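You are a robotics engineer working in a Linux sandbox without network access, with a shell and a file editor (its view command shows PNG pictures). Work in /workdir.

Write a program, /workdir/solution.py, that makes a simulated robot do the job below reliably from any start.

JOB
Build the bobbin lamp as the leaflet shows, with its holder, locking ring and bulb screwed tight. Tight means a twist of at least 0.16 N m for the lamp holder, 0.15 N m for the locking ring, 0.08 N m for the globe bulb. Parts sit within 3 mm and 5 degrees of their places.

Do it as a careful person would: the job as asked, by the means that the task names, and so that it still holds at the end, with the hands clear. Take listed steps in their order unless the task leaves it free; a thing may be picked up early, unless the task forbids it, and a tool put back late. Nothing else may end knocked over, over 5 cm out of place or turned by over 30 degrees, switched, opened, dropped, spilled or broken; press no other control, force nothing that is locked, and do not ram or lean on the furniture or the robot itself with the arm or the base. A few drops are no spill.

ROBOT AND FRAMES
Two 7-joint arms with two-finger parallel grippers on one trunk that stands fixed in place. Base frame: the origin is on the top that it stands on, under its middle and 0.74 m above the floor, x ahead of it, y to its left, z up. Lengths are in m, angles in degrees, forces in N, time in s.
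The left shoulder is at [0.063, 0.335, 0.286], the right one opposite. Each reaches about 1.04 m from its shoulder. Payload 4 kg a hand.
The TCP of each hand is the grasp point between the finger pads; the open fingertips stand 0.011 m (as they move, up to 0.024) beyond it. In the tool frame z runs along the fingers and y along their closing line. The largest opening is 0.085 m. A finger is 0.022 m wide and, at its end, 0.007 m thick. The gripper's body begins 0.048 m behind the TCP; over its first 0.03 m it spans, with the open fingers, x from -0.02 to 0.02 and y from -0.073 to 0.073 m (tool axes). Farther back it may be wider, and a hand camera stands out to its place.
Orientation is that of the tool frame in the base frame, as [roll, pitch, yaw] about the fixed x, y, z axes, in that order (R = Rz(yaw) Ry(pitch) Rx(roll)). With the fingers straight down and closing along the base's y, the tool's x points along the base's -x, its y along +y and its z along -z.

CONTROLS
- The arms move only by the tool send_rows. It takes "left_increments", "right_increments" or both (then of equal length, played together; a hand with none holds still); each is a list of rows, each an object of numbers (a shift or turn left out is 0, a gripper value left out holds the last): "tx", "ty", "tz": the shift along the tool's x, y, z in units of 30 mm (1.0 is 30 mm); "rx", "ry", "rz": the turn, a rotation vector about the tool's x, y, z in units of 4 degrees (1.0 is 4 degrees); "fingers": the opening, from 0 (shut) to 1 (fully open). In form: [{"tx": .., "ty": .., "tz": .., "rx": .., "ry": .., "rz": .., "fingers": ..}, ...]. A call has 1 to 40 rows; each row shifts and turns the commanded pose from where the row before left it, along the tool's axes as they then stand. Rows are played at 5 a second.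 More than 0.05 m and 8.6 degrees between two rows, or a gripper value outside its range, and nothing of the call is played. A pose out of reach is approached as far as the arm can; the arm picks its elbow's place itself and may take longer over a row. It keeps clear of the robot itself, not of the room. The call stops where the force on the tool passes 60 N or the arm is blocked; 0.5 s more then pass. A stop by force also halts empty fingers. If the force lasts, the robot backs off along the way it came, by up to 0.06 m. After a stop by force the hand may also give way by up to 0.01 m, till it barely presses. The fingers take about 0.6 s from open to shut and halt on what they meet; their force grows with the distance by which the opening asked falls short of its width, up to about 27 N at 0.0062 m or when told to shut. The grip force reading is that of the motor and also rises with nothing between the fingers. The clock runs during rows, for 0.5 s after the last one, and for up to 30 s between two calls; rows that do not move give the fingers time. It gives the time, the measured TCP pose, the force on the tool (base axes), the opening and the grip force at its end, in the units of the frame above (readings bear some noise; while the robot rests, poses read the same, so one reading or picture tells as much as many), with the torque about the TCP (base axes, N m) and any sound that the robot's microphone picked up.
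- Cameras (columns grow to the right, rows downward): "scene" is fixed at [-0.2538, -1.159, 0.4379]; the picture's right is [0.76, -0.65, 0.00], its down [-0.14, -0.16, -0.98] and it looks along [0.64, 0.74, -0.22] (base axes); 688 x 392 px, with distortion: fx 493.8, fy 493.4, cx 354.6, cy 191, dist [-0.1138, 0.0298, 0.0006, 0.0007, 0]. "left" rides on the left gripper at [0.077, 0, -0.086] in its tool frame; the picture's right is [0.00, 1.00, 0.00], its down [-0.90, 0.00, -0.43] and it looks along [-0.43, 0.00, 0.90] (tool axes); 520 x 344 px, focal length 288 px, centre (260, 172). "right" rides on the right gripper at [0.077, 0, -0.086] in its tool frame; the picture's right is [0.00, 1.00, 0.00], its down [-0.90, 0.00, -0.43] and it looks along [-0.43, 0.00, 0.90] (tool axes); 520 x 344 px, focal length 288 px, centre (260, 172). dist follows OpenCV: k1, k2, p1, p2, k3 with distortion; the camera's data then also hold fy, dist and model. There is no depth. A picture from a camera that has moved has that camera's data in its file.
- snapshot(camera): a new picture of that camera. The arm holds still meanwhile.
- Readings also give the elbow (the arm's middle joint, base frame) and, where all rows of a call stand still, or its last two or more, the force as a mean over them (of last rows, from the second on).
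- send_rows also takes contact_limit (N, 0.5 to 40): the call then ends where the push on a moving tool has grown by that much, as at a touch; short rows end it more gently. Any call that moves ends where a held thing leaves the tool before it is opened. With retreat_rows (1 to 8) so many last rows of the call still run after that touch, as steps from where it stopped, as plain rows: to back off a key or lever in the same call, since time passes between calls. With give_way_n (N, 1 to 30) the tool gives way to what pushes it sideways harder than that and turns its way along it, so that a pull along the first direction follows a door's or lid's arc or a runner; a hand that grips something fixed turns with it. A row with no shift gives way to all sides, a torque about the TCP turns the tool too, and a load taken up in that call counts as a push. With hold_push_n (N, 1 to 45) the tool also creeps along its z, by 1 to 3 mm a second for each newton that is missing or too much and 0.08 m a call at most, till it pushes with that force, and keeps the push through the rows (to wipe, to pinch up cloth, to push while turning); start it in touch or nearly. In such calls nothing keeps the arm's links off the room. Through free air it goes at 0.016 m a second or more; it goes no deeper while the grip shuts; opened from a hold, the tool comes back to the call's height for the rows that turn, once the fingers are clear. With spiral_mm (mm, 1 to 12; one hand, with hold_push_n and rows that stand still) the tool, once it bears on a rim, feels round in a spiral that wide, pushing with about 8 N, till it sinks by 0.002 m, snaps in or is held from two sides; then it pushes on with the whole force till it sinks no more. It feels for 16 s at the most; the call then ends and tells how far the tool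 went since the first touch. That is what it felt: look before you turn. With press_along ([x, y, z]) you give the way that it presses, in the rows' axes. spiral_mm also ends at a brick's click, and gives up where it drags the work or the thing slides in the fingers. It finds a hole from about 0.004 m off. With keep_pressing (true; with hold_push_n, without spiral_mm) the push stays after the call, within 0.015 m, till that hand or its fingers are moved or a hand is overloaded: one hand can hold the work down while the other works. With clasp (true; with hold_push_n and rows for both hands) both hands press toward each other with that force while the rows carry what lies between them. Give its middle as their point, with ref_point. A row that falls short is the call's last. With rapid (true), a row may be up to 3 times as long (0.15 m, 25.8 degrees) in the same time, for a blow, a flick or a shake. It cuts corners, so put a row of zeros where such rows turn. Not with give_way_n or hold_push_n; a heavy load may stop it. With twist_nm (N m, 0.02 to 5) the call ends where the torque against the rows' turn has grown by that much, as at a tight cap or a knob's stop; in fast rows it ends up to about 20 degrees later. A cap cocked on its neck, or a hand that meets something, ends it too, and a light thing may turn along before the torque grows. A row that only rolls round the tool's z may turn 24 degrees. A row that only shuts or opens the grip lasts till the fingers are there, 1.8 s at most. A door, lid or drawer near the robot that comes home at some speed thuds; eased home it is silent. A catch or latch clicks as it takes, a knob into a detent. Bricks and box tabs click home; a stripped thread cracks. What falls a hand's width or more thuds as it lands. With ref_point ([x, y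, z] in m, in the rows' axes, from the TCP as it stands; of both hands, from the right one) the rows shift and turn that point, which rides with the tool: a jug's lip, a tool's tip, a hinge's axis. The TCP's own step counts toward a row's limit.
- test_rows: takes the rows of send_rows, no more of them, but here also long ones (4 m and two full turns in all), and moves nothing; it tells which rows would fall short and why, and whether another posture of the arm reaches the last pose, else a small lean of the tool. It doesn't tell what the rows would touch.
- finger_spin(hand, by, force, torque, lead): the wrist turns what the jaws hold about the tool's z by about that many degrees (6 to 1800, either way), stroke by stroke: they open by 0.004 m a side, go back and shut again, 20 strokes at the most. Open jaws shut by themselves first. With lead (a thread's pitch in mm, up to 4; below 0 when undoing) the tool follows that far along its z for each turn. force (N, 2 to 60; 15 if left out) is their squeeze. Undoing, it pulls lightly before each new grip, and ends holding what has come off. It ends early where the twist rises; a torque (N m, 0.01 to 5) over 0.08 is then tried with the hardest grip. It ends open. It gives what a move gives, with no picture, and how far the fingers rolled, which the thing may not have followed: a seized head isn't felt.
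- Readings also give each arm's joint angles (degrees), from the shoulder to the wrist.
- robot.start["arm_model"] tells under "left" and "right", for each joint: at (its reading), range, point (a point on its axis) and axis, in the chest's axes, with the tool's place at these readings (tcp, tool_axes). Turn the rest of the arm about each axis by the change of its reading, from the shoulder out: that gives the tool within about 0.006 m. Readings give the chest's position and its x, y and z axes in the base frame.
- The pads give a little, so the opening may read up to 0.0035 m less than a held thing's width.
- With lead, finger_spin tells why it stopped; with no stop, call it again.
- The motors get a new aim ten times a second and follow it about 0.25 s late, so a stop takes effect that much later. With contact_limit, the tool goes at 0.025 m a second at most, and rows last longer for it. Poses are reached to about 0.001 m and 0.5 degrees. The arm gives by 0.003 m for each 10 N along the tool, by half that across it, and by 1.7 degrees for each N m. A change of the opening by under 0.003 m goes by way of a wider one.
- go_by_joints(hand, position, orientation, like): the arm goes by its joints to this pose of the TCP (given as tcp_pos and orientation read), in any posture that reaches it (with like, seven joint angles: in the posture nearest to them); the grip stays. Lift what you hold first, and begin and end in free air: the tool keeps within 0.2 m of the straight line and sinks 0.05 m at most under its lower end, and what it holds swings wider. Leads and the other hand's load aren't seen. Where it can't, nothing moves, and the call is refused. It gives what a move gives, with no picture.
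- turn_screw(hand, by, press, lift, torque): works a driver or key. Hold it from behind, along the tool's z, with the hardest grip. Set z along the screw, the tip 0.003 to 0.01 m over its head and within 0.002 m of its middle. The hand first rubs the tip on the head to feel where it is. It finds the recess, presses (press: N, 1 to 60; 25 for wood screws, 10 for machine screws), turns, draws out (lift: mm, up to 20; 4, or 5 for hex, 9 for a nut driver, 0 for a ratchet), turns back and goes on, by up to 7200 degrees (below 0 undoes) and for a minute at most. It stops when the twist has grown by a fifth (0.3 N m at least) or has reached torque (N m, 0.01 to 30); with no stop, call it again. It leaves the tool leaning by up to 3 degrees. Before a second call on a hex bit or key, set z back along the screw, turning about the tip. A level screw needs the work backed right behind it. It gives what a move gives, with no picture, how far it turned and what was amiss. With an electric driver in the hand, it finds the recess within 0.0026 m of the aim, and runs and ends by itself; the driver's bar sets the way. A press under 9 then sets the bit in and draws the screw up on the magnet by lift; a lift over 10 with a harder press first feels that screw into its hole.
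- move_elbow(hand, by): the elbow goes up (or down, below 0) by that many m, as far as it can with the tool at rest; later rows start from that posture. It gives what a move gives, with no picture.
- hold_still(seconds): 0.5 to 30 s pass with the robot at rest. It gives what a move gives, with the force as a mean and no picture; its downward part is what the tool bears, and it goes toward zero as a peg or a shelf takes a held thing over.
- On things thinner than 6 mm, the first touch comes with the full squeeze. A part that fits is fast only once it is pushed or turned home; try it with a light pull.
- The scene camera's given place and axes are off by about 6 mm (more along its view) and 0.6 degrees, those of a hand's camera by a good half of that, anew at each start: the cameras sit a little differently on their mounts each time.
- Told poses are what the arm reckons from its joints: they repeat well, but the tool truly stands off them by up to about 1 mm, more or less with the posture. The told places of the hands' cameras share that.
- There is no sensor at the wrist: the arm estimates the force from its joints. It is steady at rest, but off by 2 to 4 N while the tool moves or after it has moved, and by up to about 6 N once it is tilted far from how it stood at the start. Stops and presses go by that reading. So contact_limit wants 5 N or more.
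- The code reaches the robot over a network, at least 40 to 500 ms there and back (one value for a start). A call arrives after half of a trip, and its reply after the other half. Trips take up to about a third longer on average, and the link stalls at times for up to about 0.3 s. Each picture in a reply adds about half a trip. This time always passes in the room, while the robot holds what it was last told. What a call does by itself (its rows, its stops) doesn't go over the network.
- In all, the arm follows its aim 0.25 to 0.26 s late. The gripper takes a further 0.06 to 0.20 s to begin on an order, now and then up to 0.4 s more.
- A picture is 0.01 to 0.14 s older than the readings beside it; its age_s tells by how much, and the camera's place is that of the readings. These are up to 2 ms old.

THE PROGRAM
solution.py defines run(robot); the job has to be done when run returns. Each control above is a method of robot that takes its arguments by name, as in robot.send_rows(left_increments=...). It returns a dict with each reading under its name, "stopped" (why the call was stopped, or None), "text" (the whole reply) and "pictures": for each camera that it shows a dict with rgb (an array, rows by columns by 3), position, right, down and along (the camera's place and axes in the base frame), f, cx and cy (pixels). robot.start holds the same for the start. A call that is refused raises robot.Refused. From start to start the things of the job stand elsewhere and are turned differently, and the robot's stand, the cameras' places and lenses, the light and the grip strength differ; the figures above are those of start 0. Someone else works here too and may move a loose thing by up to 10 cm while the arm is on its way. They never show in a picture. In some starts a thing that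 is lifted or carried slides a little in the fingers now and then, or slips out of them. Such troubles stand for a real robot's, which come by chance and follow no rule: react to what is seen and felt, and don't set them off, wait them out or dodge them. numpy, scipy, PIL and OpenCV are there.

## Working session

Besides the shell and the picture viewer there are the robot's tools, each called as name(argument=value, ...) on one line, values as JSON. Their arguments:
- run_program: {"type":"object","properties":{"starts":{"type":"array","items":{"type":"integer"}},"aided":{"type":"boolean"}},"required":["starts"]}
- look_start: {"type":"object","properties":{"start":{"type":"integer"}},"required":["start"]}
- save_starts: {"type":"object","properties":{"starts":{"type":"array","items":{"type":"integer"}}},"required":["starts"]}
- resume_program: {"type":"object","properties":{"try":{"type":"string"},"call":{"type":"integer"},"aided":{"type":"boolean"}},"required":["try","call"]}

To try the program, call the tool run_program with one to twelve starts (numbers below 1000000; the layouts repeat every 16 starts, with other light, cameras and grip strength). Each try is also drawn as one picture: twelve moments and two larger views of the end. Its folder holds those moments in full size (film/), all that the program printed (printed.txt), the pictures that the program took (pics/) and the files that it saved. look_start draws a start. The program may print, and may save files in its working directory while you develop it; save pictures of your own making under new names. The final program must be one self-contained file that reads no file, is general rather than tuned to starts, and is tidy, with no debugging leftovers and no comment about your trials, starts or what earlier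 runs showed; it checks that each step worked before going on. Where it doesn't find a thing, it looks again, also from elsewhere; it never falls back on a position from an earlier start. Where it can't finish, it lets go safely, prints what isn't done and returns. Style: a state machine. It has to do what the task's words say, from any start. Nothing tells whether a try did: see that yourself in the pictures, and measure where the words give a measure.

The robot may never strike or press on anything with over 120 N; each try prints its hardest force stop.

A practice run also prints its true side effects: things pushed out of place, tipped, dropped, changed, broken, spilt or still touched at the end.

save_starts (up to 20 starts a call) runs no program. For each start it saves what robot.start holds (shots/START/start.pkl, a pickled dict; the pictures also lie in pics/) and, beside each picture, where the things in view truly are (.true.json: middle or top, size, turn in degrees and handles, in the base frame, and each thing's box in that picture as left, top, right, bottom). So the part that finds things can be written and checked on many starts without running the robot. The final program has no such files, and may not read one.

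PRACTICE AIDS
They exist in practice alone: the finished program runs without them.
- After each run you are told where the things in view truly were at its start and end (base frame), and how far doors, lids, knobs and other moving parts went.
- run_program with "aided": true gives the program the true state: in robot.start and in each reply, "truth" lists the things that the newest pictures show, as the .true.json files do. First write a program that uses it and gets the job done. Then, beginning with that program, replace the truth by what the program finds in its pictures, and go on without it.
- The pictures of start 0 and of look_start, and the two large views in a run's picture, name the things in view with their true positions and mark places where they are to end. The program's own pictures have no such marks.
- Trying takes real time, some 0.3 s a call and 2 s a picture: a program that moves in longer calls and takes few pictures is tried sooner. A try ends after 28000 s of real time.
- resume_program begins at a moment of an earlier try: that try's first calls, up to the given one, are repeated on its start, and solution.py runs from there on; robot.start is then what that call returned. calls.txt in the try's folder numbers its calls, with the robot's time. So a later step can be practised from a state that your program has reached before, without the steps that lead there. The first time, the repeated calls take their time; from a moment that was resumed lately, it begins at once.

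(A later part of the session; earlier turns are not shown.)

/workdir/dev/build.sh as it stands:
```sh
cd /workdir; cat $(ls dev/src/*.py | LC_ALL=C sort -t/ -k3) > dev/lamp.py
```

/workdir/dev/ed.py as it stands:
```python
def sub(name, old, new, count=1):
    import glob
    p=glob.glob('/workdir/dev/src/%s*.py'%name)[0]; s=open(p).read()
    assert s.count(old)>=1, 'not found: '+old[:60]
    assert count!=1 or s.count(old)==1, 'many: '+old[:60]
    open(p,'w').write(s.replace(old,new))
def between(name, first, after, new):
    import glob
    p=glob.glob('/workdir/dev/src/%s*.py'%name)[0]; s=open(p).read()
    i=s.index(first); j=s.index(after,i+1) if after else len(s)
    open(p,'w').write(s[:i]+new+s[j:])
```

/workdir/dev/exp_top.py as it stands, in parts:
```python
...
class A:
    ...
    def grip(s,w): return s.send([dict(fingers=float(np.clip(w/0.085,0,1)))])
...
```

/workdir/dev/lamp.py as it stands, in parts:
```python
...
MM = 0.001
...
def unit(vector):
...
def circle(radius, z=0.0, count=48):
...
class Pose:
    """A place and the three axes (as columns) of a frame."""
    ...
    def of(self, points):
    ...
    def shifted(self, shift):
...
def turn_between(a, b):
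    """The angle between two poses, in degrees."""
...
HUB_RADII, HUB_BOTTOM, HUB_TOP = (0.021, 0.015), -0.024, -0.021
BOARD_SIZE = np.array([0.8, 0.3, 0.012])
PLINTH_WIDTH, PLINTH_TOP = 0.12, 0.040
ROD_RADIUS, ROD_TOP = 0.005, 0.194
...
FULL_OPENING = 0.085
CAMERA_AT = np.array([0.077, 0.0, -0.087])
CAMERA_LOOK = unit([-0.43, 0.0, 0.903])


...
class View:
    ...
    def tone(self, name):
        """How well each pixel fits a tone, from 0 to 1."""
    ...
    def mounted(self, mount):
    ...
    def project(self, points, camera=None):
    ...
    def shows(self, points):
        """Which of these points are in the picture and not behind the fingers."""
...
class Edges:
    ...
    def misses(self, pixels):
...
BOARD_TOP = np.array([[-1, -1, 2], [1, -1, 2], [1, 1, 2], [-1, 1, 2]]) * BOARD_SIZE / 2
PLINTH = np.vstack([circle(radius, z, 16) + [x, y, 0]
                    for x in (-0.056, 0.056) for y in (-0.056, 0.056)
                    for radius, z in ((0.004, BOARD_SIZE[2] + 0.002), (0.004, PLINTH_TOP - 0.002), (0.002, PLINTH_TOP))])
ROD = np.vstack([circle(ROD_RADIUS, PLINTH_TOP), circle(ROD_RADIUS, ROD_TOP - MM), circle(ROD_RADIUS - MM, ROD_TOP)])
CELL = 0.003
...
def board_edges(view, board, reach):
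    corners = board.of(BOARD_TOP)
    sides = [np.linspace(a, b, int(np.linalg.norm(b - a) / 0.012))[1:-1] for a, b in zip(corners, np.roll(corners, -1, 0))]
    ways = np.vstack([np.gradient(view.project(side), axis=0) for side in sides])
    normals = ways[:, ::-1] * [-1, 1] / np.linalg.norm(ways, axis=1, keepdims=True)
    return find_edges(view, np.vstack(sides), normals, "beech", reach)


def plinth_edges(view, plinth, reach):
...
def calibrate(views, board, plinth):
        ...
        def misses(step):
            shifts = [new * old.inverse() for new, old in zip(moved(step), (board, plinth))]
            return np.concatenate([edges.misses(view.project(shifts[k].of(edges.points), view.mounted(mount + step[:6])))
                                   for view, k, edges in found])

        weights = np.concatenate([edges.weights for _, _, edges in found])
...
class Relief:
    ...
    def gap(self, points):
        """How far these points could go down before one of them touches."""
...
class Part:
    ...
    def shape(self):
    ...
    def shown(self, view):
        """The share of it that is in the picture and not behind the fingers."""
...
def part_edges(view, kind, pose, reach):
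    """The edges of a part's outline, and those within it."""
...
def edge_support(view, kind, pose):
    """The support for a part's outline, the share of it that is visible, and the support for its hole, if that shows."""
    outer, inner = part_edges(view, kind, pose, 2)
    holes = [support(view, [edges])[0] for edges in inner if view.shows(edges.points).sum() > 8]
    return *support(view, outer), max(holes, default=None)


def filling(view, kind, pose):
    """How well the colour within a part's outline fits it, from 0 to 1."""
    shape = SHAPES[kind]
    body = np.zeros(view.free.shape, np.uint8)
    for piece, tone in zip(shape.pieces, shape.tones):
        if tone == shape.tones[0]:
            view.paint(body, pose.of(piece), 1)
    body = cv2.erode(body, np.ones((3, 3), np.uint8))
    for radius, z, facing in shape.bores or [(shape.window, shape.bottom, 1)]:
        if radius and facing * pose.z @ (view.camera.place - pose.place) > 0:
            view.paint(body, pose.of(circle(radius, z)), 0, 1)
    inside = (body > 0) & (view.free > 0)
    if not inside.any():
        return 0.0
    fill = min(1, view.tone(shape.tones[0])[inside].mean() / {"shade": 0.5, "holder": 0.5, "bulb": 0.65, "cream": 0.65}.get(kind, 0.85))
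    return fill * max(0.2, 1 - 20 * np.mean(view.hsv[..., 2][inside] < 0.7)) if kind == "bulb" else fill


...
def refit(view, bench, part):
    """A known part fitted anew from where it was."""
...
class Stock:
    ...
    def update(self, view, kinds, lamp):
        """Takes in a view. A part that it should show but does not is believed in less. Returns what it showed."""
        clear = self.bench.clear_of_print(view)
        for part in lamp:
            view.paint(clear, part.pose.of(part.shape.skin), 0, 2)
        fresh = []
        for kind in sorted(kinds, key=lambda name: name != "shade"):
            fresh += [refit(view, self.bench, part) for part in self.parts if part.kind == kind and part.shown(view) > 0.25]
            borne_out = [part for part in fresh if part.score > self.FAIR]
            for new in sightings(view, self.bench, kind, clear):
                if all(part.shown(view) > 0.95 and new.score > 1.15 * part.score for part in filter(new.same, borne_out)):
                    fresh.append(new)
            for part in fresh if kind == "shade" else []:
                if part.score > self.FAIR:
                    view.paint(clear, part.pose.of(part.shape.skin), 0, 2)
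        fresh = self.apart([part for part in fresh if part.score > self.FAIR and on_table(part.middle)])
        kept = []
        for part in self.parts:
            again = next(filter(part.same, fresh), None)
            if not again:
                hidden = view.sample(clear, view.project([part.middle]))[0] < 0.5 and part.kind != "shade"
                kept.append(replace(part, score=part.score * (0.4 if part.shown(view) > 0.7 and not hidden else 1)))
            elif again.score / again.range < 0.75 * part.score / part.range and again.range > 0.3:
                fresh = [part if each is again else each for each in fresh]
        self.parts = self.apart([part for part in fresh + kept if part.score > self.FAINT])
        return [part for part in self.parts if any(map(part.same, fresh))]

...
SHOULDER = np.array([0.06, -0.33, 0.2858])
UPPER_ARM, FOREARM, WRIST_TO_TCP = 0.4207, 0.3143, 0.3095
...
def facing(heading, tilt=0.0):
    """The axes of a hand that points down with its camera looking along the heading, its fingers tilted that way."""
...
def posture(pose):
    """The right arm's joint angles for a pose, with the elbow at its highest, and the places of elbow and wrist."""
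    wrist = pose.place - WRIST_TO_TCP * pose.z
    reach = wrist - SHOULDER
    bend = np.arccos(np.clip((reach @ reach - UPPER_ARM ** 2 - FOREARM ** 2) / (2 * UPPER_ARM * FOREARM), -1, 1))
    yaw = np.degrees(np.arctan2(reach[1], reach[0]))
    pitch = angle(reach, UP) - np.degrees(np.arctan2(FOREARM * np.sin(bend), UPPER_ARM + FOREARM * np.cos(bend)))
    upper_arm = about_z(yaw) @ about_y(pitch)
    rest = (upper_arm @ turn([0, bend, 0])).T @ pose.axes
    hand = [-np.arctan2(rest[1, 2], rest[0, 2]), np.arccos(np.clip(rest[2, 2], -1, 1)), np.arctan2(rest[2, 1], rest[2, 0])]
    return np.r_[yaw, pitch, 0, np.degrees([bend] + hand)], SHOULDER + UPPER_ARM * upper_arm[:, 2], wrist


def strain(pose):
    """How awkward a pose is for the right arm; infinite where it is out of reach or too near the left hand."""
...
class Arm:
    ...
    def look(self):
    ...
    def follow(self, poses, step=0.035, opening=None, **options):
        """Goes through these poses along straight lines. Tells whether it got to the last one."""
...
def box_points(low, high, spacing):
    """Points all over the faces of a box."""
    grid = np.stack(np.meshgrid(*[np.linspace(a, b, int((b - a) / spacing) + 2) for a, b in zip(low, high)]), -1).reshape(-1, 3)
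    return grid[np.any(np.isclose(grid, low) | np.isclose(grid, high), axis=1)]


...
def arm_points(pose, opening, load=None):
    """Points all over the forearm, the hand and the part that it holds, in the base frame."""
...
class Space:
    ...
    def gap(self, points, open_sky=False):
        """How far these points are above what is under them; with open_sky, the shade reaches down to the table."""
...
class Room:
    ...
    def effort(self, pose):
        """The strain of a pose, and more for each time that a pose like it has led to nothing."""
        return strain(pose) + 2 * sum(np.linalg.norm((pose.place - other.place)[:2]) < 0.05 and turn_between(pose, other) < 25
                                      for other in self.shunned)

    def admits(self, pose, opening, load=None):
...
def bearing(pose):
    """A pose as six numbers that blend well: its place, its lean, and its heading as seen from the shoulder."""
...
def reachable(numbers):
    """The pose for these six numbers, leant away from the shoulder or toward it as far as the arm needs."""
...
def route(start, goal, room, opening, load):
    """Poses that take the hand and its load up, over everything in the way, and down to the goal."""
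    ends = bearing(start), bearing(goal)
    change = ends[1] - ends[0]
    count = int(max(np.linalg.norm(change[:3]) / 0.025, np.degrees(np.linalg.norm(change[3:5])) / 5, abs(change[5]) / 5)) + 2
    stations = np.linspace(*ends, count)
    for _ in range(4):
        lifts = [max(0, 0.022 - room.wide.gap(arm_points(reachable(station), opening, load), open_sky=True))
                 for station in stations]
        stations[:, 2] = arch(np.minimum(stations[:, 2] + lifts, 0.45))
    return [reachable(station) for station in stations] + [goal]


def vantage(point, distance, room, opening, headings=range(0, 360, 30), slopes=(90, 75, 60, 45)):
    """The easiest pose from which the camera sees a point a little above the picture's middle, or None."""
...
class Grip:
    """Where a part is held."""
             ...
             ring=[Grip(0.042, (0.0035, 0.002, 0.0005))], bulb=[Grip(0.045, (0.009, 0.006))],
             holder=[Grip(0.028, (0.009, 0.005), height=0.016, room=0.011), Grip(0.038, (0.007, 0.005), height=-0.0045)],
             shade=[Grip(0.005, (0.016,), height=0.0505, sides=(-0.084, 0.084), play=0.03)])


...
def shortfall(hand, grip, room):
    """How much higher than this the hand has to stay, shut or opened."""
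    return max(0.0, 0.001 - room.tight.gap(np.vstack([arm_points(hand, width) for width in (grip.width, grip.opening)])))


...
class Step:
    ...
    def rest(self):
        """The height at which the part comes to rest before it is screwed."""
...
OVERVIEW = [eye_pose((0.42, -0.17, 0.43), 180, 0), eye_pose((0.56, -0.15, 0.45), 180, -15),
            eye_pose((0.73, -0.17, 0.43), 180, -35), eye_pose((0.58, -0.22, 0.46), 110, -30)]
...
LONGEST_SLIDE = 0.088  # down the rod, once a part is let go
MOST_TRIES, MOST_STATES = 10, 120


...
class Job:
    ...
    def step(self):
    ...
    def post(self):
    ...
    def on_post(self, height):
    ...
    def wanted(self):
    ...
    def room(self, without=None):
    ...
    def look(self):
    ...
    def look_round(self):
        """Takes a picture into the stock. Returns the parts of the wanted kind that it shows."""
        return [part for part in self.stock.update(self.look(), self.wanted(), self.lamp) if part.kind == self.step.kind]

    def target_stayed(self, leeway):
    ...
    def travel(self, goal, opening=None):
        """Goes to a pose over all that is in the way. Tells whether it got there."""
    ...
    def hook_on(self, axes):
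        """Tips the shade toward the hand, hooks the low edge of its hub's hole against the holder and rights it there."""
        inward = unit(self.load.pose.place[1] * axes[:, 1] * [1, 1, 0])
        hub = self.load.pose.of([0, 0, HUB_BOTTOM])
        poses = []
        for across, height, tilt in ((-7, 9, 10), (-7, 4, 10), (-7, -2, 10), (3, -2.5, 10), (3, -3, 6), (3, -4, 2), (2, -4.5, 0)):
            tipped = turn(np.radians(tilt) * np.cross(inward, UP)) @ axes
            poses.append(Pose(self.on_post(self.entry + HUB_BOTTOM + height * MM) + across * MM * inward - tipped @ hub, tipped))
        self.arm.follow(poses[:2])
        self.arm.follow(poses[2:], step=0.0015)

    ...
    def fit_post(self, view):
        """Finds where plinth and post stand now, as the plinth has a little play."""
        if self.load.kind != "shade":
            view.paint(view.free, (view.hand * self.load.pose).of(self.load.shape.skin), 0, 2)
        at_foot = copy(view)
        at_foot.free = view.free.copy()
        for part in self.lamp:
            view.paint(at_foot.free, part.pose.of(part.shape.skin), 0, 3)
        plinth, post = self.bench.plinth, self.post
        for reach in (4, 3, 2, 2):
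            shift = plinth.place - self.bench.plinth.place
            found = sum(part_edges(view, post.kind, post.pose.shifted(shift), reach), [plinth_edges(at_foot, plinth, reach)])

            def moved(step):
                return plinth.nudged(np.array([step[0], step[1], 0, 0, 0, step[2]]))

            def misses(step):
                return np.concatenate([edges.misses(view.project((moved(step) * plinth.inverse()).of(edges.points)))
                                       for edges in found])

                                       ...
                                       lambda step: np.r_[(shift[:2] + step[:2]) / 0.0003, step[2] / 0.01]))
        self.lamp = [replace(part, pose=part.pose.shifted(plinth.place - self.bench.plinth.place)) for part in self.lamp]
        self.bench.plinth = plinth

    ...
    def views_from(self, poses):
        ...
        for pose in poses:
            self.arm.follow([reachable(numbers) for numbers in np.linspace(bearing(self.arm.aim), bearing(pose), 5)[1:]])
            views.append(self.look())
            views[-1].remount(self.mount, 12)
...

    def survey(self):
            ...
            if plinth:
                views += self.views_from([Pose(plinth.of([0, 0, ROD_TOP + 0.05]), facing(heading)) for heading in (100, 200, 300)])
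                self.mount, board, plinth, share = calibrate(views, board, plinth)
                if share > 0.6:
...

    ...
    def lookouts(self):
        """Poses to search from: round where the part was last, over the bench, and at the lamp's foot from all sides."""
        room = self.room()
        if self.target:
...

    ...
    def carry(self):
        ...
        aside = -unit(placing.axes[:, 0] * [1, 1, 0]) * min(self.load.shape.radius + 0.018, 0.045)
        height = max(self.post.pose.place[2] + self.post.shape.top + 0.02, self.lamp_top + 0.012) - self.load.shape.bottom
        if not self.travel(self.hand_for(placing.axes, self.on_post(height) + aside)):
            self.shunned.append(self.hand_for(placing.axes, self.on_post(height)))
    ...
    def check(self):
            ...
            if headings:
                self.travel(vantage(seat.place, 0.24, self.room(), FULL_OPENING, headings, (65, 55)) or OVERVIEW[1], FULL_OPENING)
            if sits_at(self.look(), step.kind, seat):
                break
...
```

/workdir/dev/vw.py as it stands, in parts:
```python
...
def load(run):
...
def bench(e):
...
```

```bash
cd /workdir/dev && cp lamp.py lamp_pre_tidy.py && python - <<'E'
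from ed import *
sub('b2','CAMERA_LOOK = unit([-0.43, 0.0, 0.903])\n','')
sub('d_bench','''PLINTH = np.vstack([circle(radius, z, 16) + [x, y, 0]
                    for x in (-0.056, 0.056) for y in (-0.056, 0.056)
                    for radius, z in ((0.004, BOARD_SIZE[2] + 0.002), (0.004, PLINTH_TOP - 0.002), (0.002, PLINTH_TOP))])
''','''PLINTH_CORNER = np.vstack([circle(0.004, BOARD_SIZE[2] + 0.002, 16), circle(0.004, PLINTH_TOP - 0.002, 16),
                           circle(0.002, PLINTH_TOP, 16)])
PLINTH = np.vstack([PLINTH_CORNER + [x, y, 0] for x, y in product((-0.056, 0.056), repeat=2)])
''')
sub('d_bench','''    sides = [np.linspace(a, b, int(np.linalg.norm(b - a) / 0.012))[1:-1] for a, b in zip(corners, np.roll(corners, -1, 0))]
''','''    sides = [np.linspace(a, b, int(np.linalg.norm(b - a) / 0.012))[1:-1]
             for a, b in zip(corners, np.roll(corners, -1, axis=0))]
''')
sub('d_bench','''            return np.concatenate([edges.misses(view.project(shifts[k].of(edges.points), view.mounted(mount + step[:6])))
                                   for view, k, edges in found])
''','''            tried = mount + step[:6]
            return np.concatenate([edges.misses(view.project(shifts[k].of(edges.points), view.mounted(tried)))
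                                   for view, k, edges in found])
''')
sub('f_parts','''"""The support for a part's outline, the share of it that is visible, and the support for its hole, if that shows."""''',
 '''"""The support for a part's outline, the share of it that is visible, and the support for its hole, if seen."""''')
sub('f_parts','''    fill = min(1, view.tone(shape.tones[0])[inside].mean() / {"shade": 0.5, "holder": 0.5, "bulb": 0.65, "cream": 0.65}.get(kind, 0.85))
''','''    usual = {"shade": 0.5, "holder": 0.5, "bulb": 0.65, "cream": 0.65}.get(kind, 0.85)
    fill = min(1, view.tone(shape.tones[0])[inside].mean() / usual)
''')
sub('f_parts','''            fresh += [refit(view, self.bench, part) for part in self.parts if part.kind == kind and part.shown(view) > 0.25]
''','''            known = [part for part in self.parts if part.kind == kind and part.shown(view) > 0.25]
            fresh += [refit(view, self.bench, part) for part in known]
''')
sub('f_parts','''                if all(part.shown(view) > 0.95 and new.score > 1.15 * part.score for part in filter(new.same, borne_out)):
''','''                rivals = filter(new.same, borne_out)
                if all(part.shown(view) > 0.95 and new.score > 1.15 * part.score for part in rivals):
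''')
sub('g_arm','''    hand = [-np.arctan2(rest[1, 2], rest[0, 2]), np.arccos(np.clip(rest[2, 2], -1, 1)), np.arctan2(rest[2, 1], rest[2, 0])]
    return np.r_[yaw, pitch, 0, np.degrees([bend] + hand)], SHOULDER + UPPER_ARM * upper_arm[:, 2], wrist
''','''    twist, roll = -np.arctan2(rest[1, 2], rest[0, 2]), np.arctan2(rest[2, 1], rest[2, 0])
    flex = np.arccos(np.clip(rest[2, 2], -1, 1))
    return np.r_[yaw, pitch, 0, np.degrees([bend, twist, flex, roll])], SHOULDER + UPPER_ARM * upper_arm[:, 2], wrist
''')
sub('h_plan','''    grid = np.stack(np.meshgrid(*[np.linspace(a, b, int((b - a) / spacing) + 2) for a, b in zip(low, high)]), -1).reshape(-1, 3)
''','''    ticks = [np.linspace(a, b, int((b - a) / spacing) + 2) for a, b in zip(low, high)]
    grid = np.stack(np.meshgrid(*ticks), -1).reshape(-1, 3)
''')
sub('h_plan','''        return strain(pose) + 2 * sum(np.linalg.norm((pose.place - other.place)[:2]) < 0.05 and turn_between(pose, other) < 25
                                      for other in self.shunned)
''','''        near = [other for other in self.shunned if np.linalg.norm((pose.place - other.place)[:2]) < 0.05]
        return strain(pose) + 2 * sum(turn_between(pose, other) < 25 for other in near)
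''')
sub('h_plan','''    count = int(max(np.linalg.norm(change[:3]) / 0.025, np.degrees(np.linalg.norm(change[3:5])) / 5, abs(change[5]) / 5)) + 2
    stations = np.linspace(*ends, count)
''','''    degrees = max(np.degrees(np.linalg.norm(change[3:5])), abs(change[5]))
    stations = np.linspace(*ends, int(max(np.linalg.norm(change[:3]) / 0.025, degrees / 5)) + 2)
''')
sub('h_plan','''             holder=[Grip(0.028, (0.009, 0.005), height=0.016, room=0.011), Grip(0.038, (0.007, 0.005), height=-0.0045)],
''','''             holder=[Grip(0.028, (0.009, 0.005), height=0.016, room=0.011),
                     Grip(0.038, (0.007, 0.005), height=-0.0045)],
''')
sub('h_plan','''    return max(0.0, 0.001 - room.tight.gap(np.vstack([arm_points(hand, width) for width in (grip.width, grip.opening)])))
''','''    points = np.vstack([arm_points(hand, width) for width in (grip.width, grip.opening)])
    return max(0.0, 0.001 - room.tight.gap(points))
''')
sub('i_job','''        return [part for part in self.stock.update(self.look(), self.wanted(), self.lamp) if part.kind == self.step.kind]
''','''        shown = self.stock.update(self.look(), self.wanted(), self.lamp)
        return [part for part in shown if part.kind == self.step.kind]
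''')
sub('i_job','''        """Tips the shade toward the hand, hooks the low edge of its hub's hole against the holder and rights it there."""
''','''        """Tips the shade toward the hand, hooks the low edge of its hub's hole on the holder and rights it there."""
''')
sub('i_job','''        for across, height, tilt in ((-7, 9, 10), (-7, 4, 10), (-7, -2, 10), (3, -2.5, 10), (3, -3, 6), (3, -4, 2), (2, -4.5, 0)):
''','''        for across, height, tilt in HOOK:
''')
sub('i_job','''            poses.append(Pose(self.on_post(self.entry + HUB_BOTTOM + height * MM) + across * MM * inward - tipped @ hub, tipped))
''','''            place = self.on_post(self.entry + HUB_BOTTOM + height * MM) + across * MM * inward
            poses.append(Pose(place - tipped @ hub, tipped))
''')
sub('i_job','''MOST_TRIES, MOST_STATES = 10, 120
''','''# The way of the shade's hub onto the holder: mm across, mm above the holder's top, and degrees of tilt.
HOOK = [(-7, 9, 10), (-7, 4, 10), (-7, -2, 10), (3, -2.5, 10), (3, -3, 6), (3, -4, 2), (2, -4.5, 0)]
MOST_TRIES, MOST_STATES = 10, 120
''')
sub('i_job','''            found = sum(part_edges(view, post.kind, post.pose.shifted(shift), reach), [plinth_edges(at_foot, plinth, reach)])
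''','''            outer, inner = part_edges(view, post.kind, post.pose.shifted(shift), reach)
            found = [plinth_edges(at_foot, plinth, reach)] + outer + inner
''')
sub('i_job','''        self.lamp = [replace(part, pose=part.pose.shifted(plinth.place - self.bench.plinth.place)) for part in self.lamp]
''','''        shift = plinth.place - self.bench.plinth.place
        self.lamp = [replace(part, pose=part.pose.shifted(shift)) for part in self.lamp]
''')
sub('i_job','''            self.arm.follow([reachable(numbers) for numbers in np.linspace(bearing(self.arm.aim), bearing(pose), 5)[1:]])
''','''            stations = np.linspace(bearing(self.arm.aim), bearing(pose), 5)[1:]
            self.arm.follow([reachable(station) for station in stations])
''')
sub('i_job','''                views += self.views_from([Pose(plinth.of([0, 0, ROD_TOP + 0.05]), facing(heading)) for heading in (100, 200, 300)])
''','''                over_rod = plinth.of([0, 0, ROD_TOP + 0.05])
                views += self.views_from([Pose(over_rod, facing(heading)) for heading in (100, 200, 300)])
''')
sub('i_job','''        """Poses to search from: round where the part was last, over the bench, and at the lamp's foot from all sides."""
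''','''        """Poses to search from: where the part was last, over the bench, and at the lamp's foot from all sides."""
''')
sub('i_job','''        height = max(self.post.pose.place[2] + self.post.shape.top + 0.02, self.lamp_top + 0.012) - self.load.shape.bottom
''','''        post_top = self.post.pose.place[2] + self.post.shape.top
        height = max(post_top + 0.02, self.lamp_top + 0.012) - self.load.shape.bottom
''')
sub('i_job','''                self.travel(vantage(seat.place, 0.24, self.room(), FULL_OPENING, headings, (65, 55)) or OVERVIEW[1], FULL_OPENING)
''','''                lookout = vantage(seat.place, 0.24, self.room(), FULL_OPENING, headings, (65, 55))
                self.travel(lookout or OVERVIEW[1], FULL_OPENING)
''')
E
sh build.sh; cd /workdir; awk 'length>120{print FILENAME":"FNR": "length": "$0}' dev/src/*.py; cd dev; python - <<'E'
import lamp, lamp_pre_tidy as o, numpy as np
print(np.allclose(np.sort(lamp.PLINTH,0),np.sort(o.PLINTH,0)))
for p,q in zip(lamp.OVERVIEW,o.OVERVIEW): print(np.allclose(lamp.posture(p)[0],o.posture(q)[0]))
E
grep -n '#' lamp.py | grep -v -- '# ----'
```

```text
True
True
True
True
True
143:BULB_LYING = 73  # degrees from upright
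173:# Each tone is a range of hue (degrees), of saturation and of brightness (the board's green channel is 1),
174:# and the width over which it fades out with brightness.
191:IN_SHADOW = 0.48  # how well a pale grey passes for white
469:# What is fixed on the board, in its own frame: x, y, radius and the height of the top, in mm.
799:# How a held part may have slid or turned between the pads.
1138:    depths: tuple            # how far behind the fingertips, the best first
1139:    height: float = 0.0      # along the part's axis
1140:    room: float = 1.0        # how far below that height the fingers may reach
1141:    sides: tuple = (0.0,)    # how far from the part's axis
1142:    play: float = 0.012      # how much wider the fingers open
1255:    pitch: float     # mm
1257:    torque: float    # N m
1258:    force: float     # N
1296:HALF_HIDDEN = 0.0013  # a part between the fingers is this much nearer to the camera than its fit says
1297:LONGEST_SLIDE = 0.088  # down the rod, once a part is let go
1298:# The way of the shade's hub onto the holder: mm across, mm above the holder's top, and degrees of tilt.
```

```bash
cd /workdir && cp dev/lamp.py solution.py && cp dev/lamp.py dev/lamp_032.py && python -c "import solution" && grep -n "truth\|open(\|pickle" solution.py | head
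```

```text
965:    def open(self, opening):
1444:        self.arm.open(self.plan.hold.grip.opening)
1654:            self.arm.open(grip.opening)
1741:                    arm.open(grip.opening)
```

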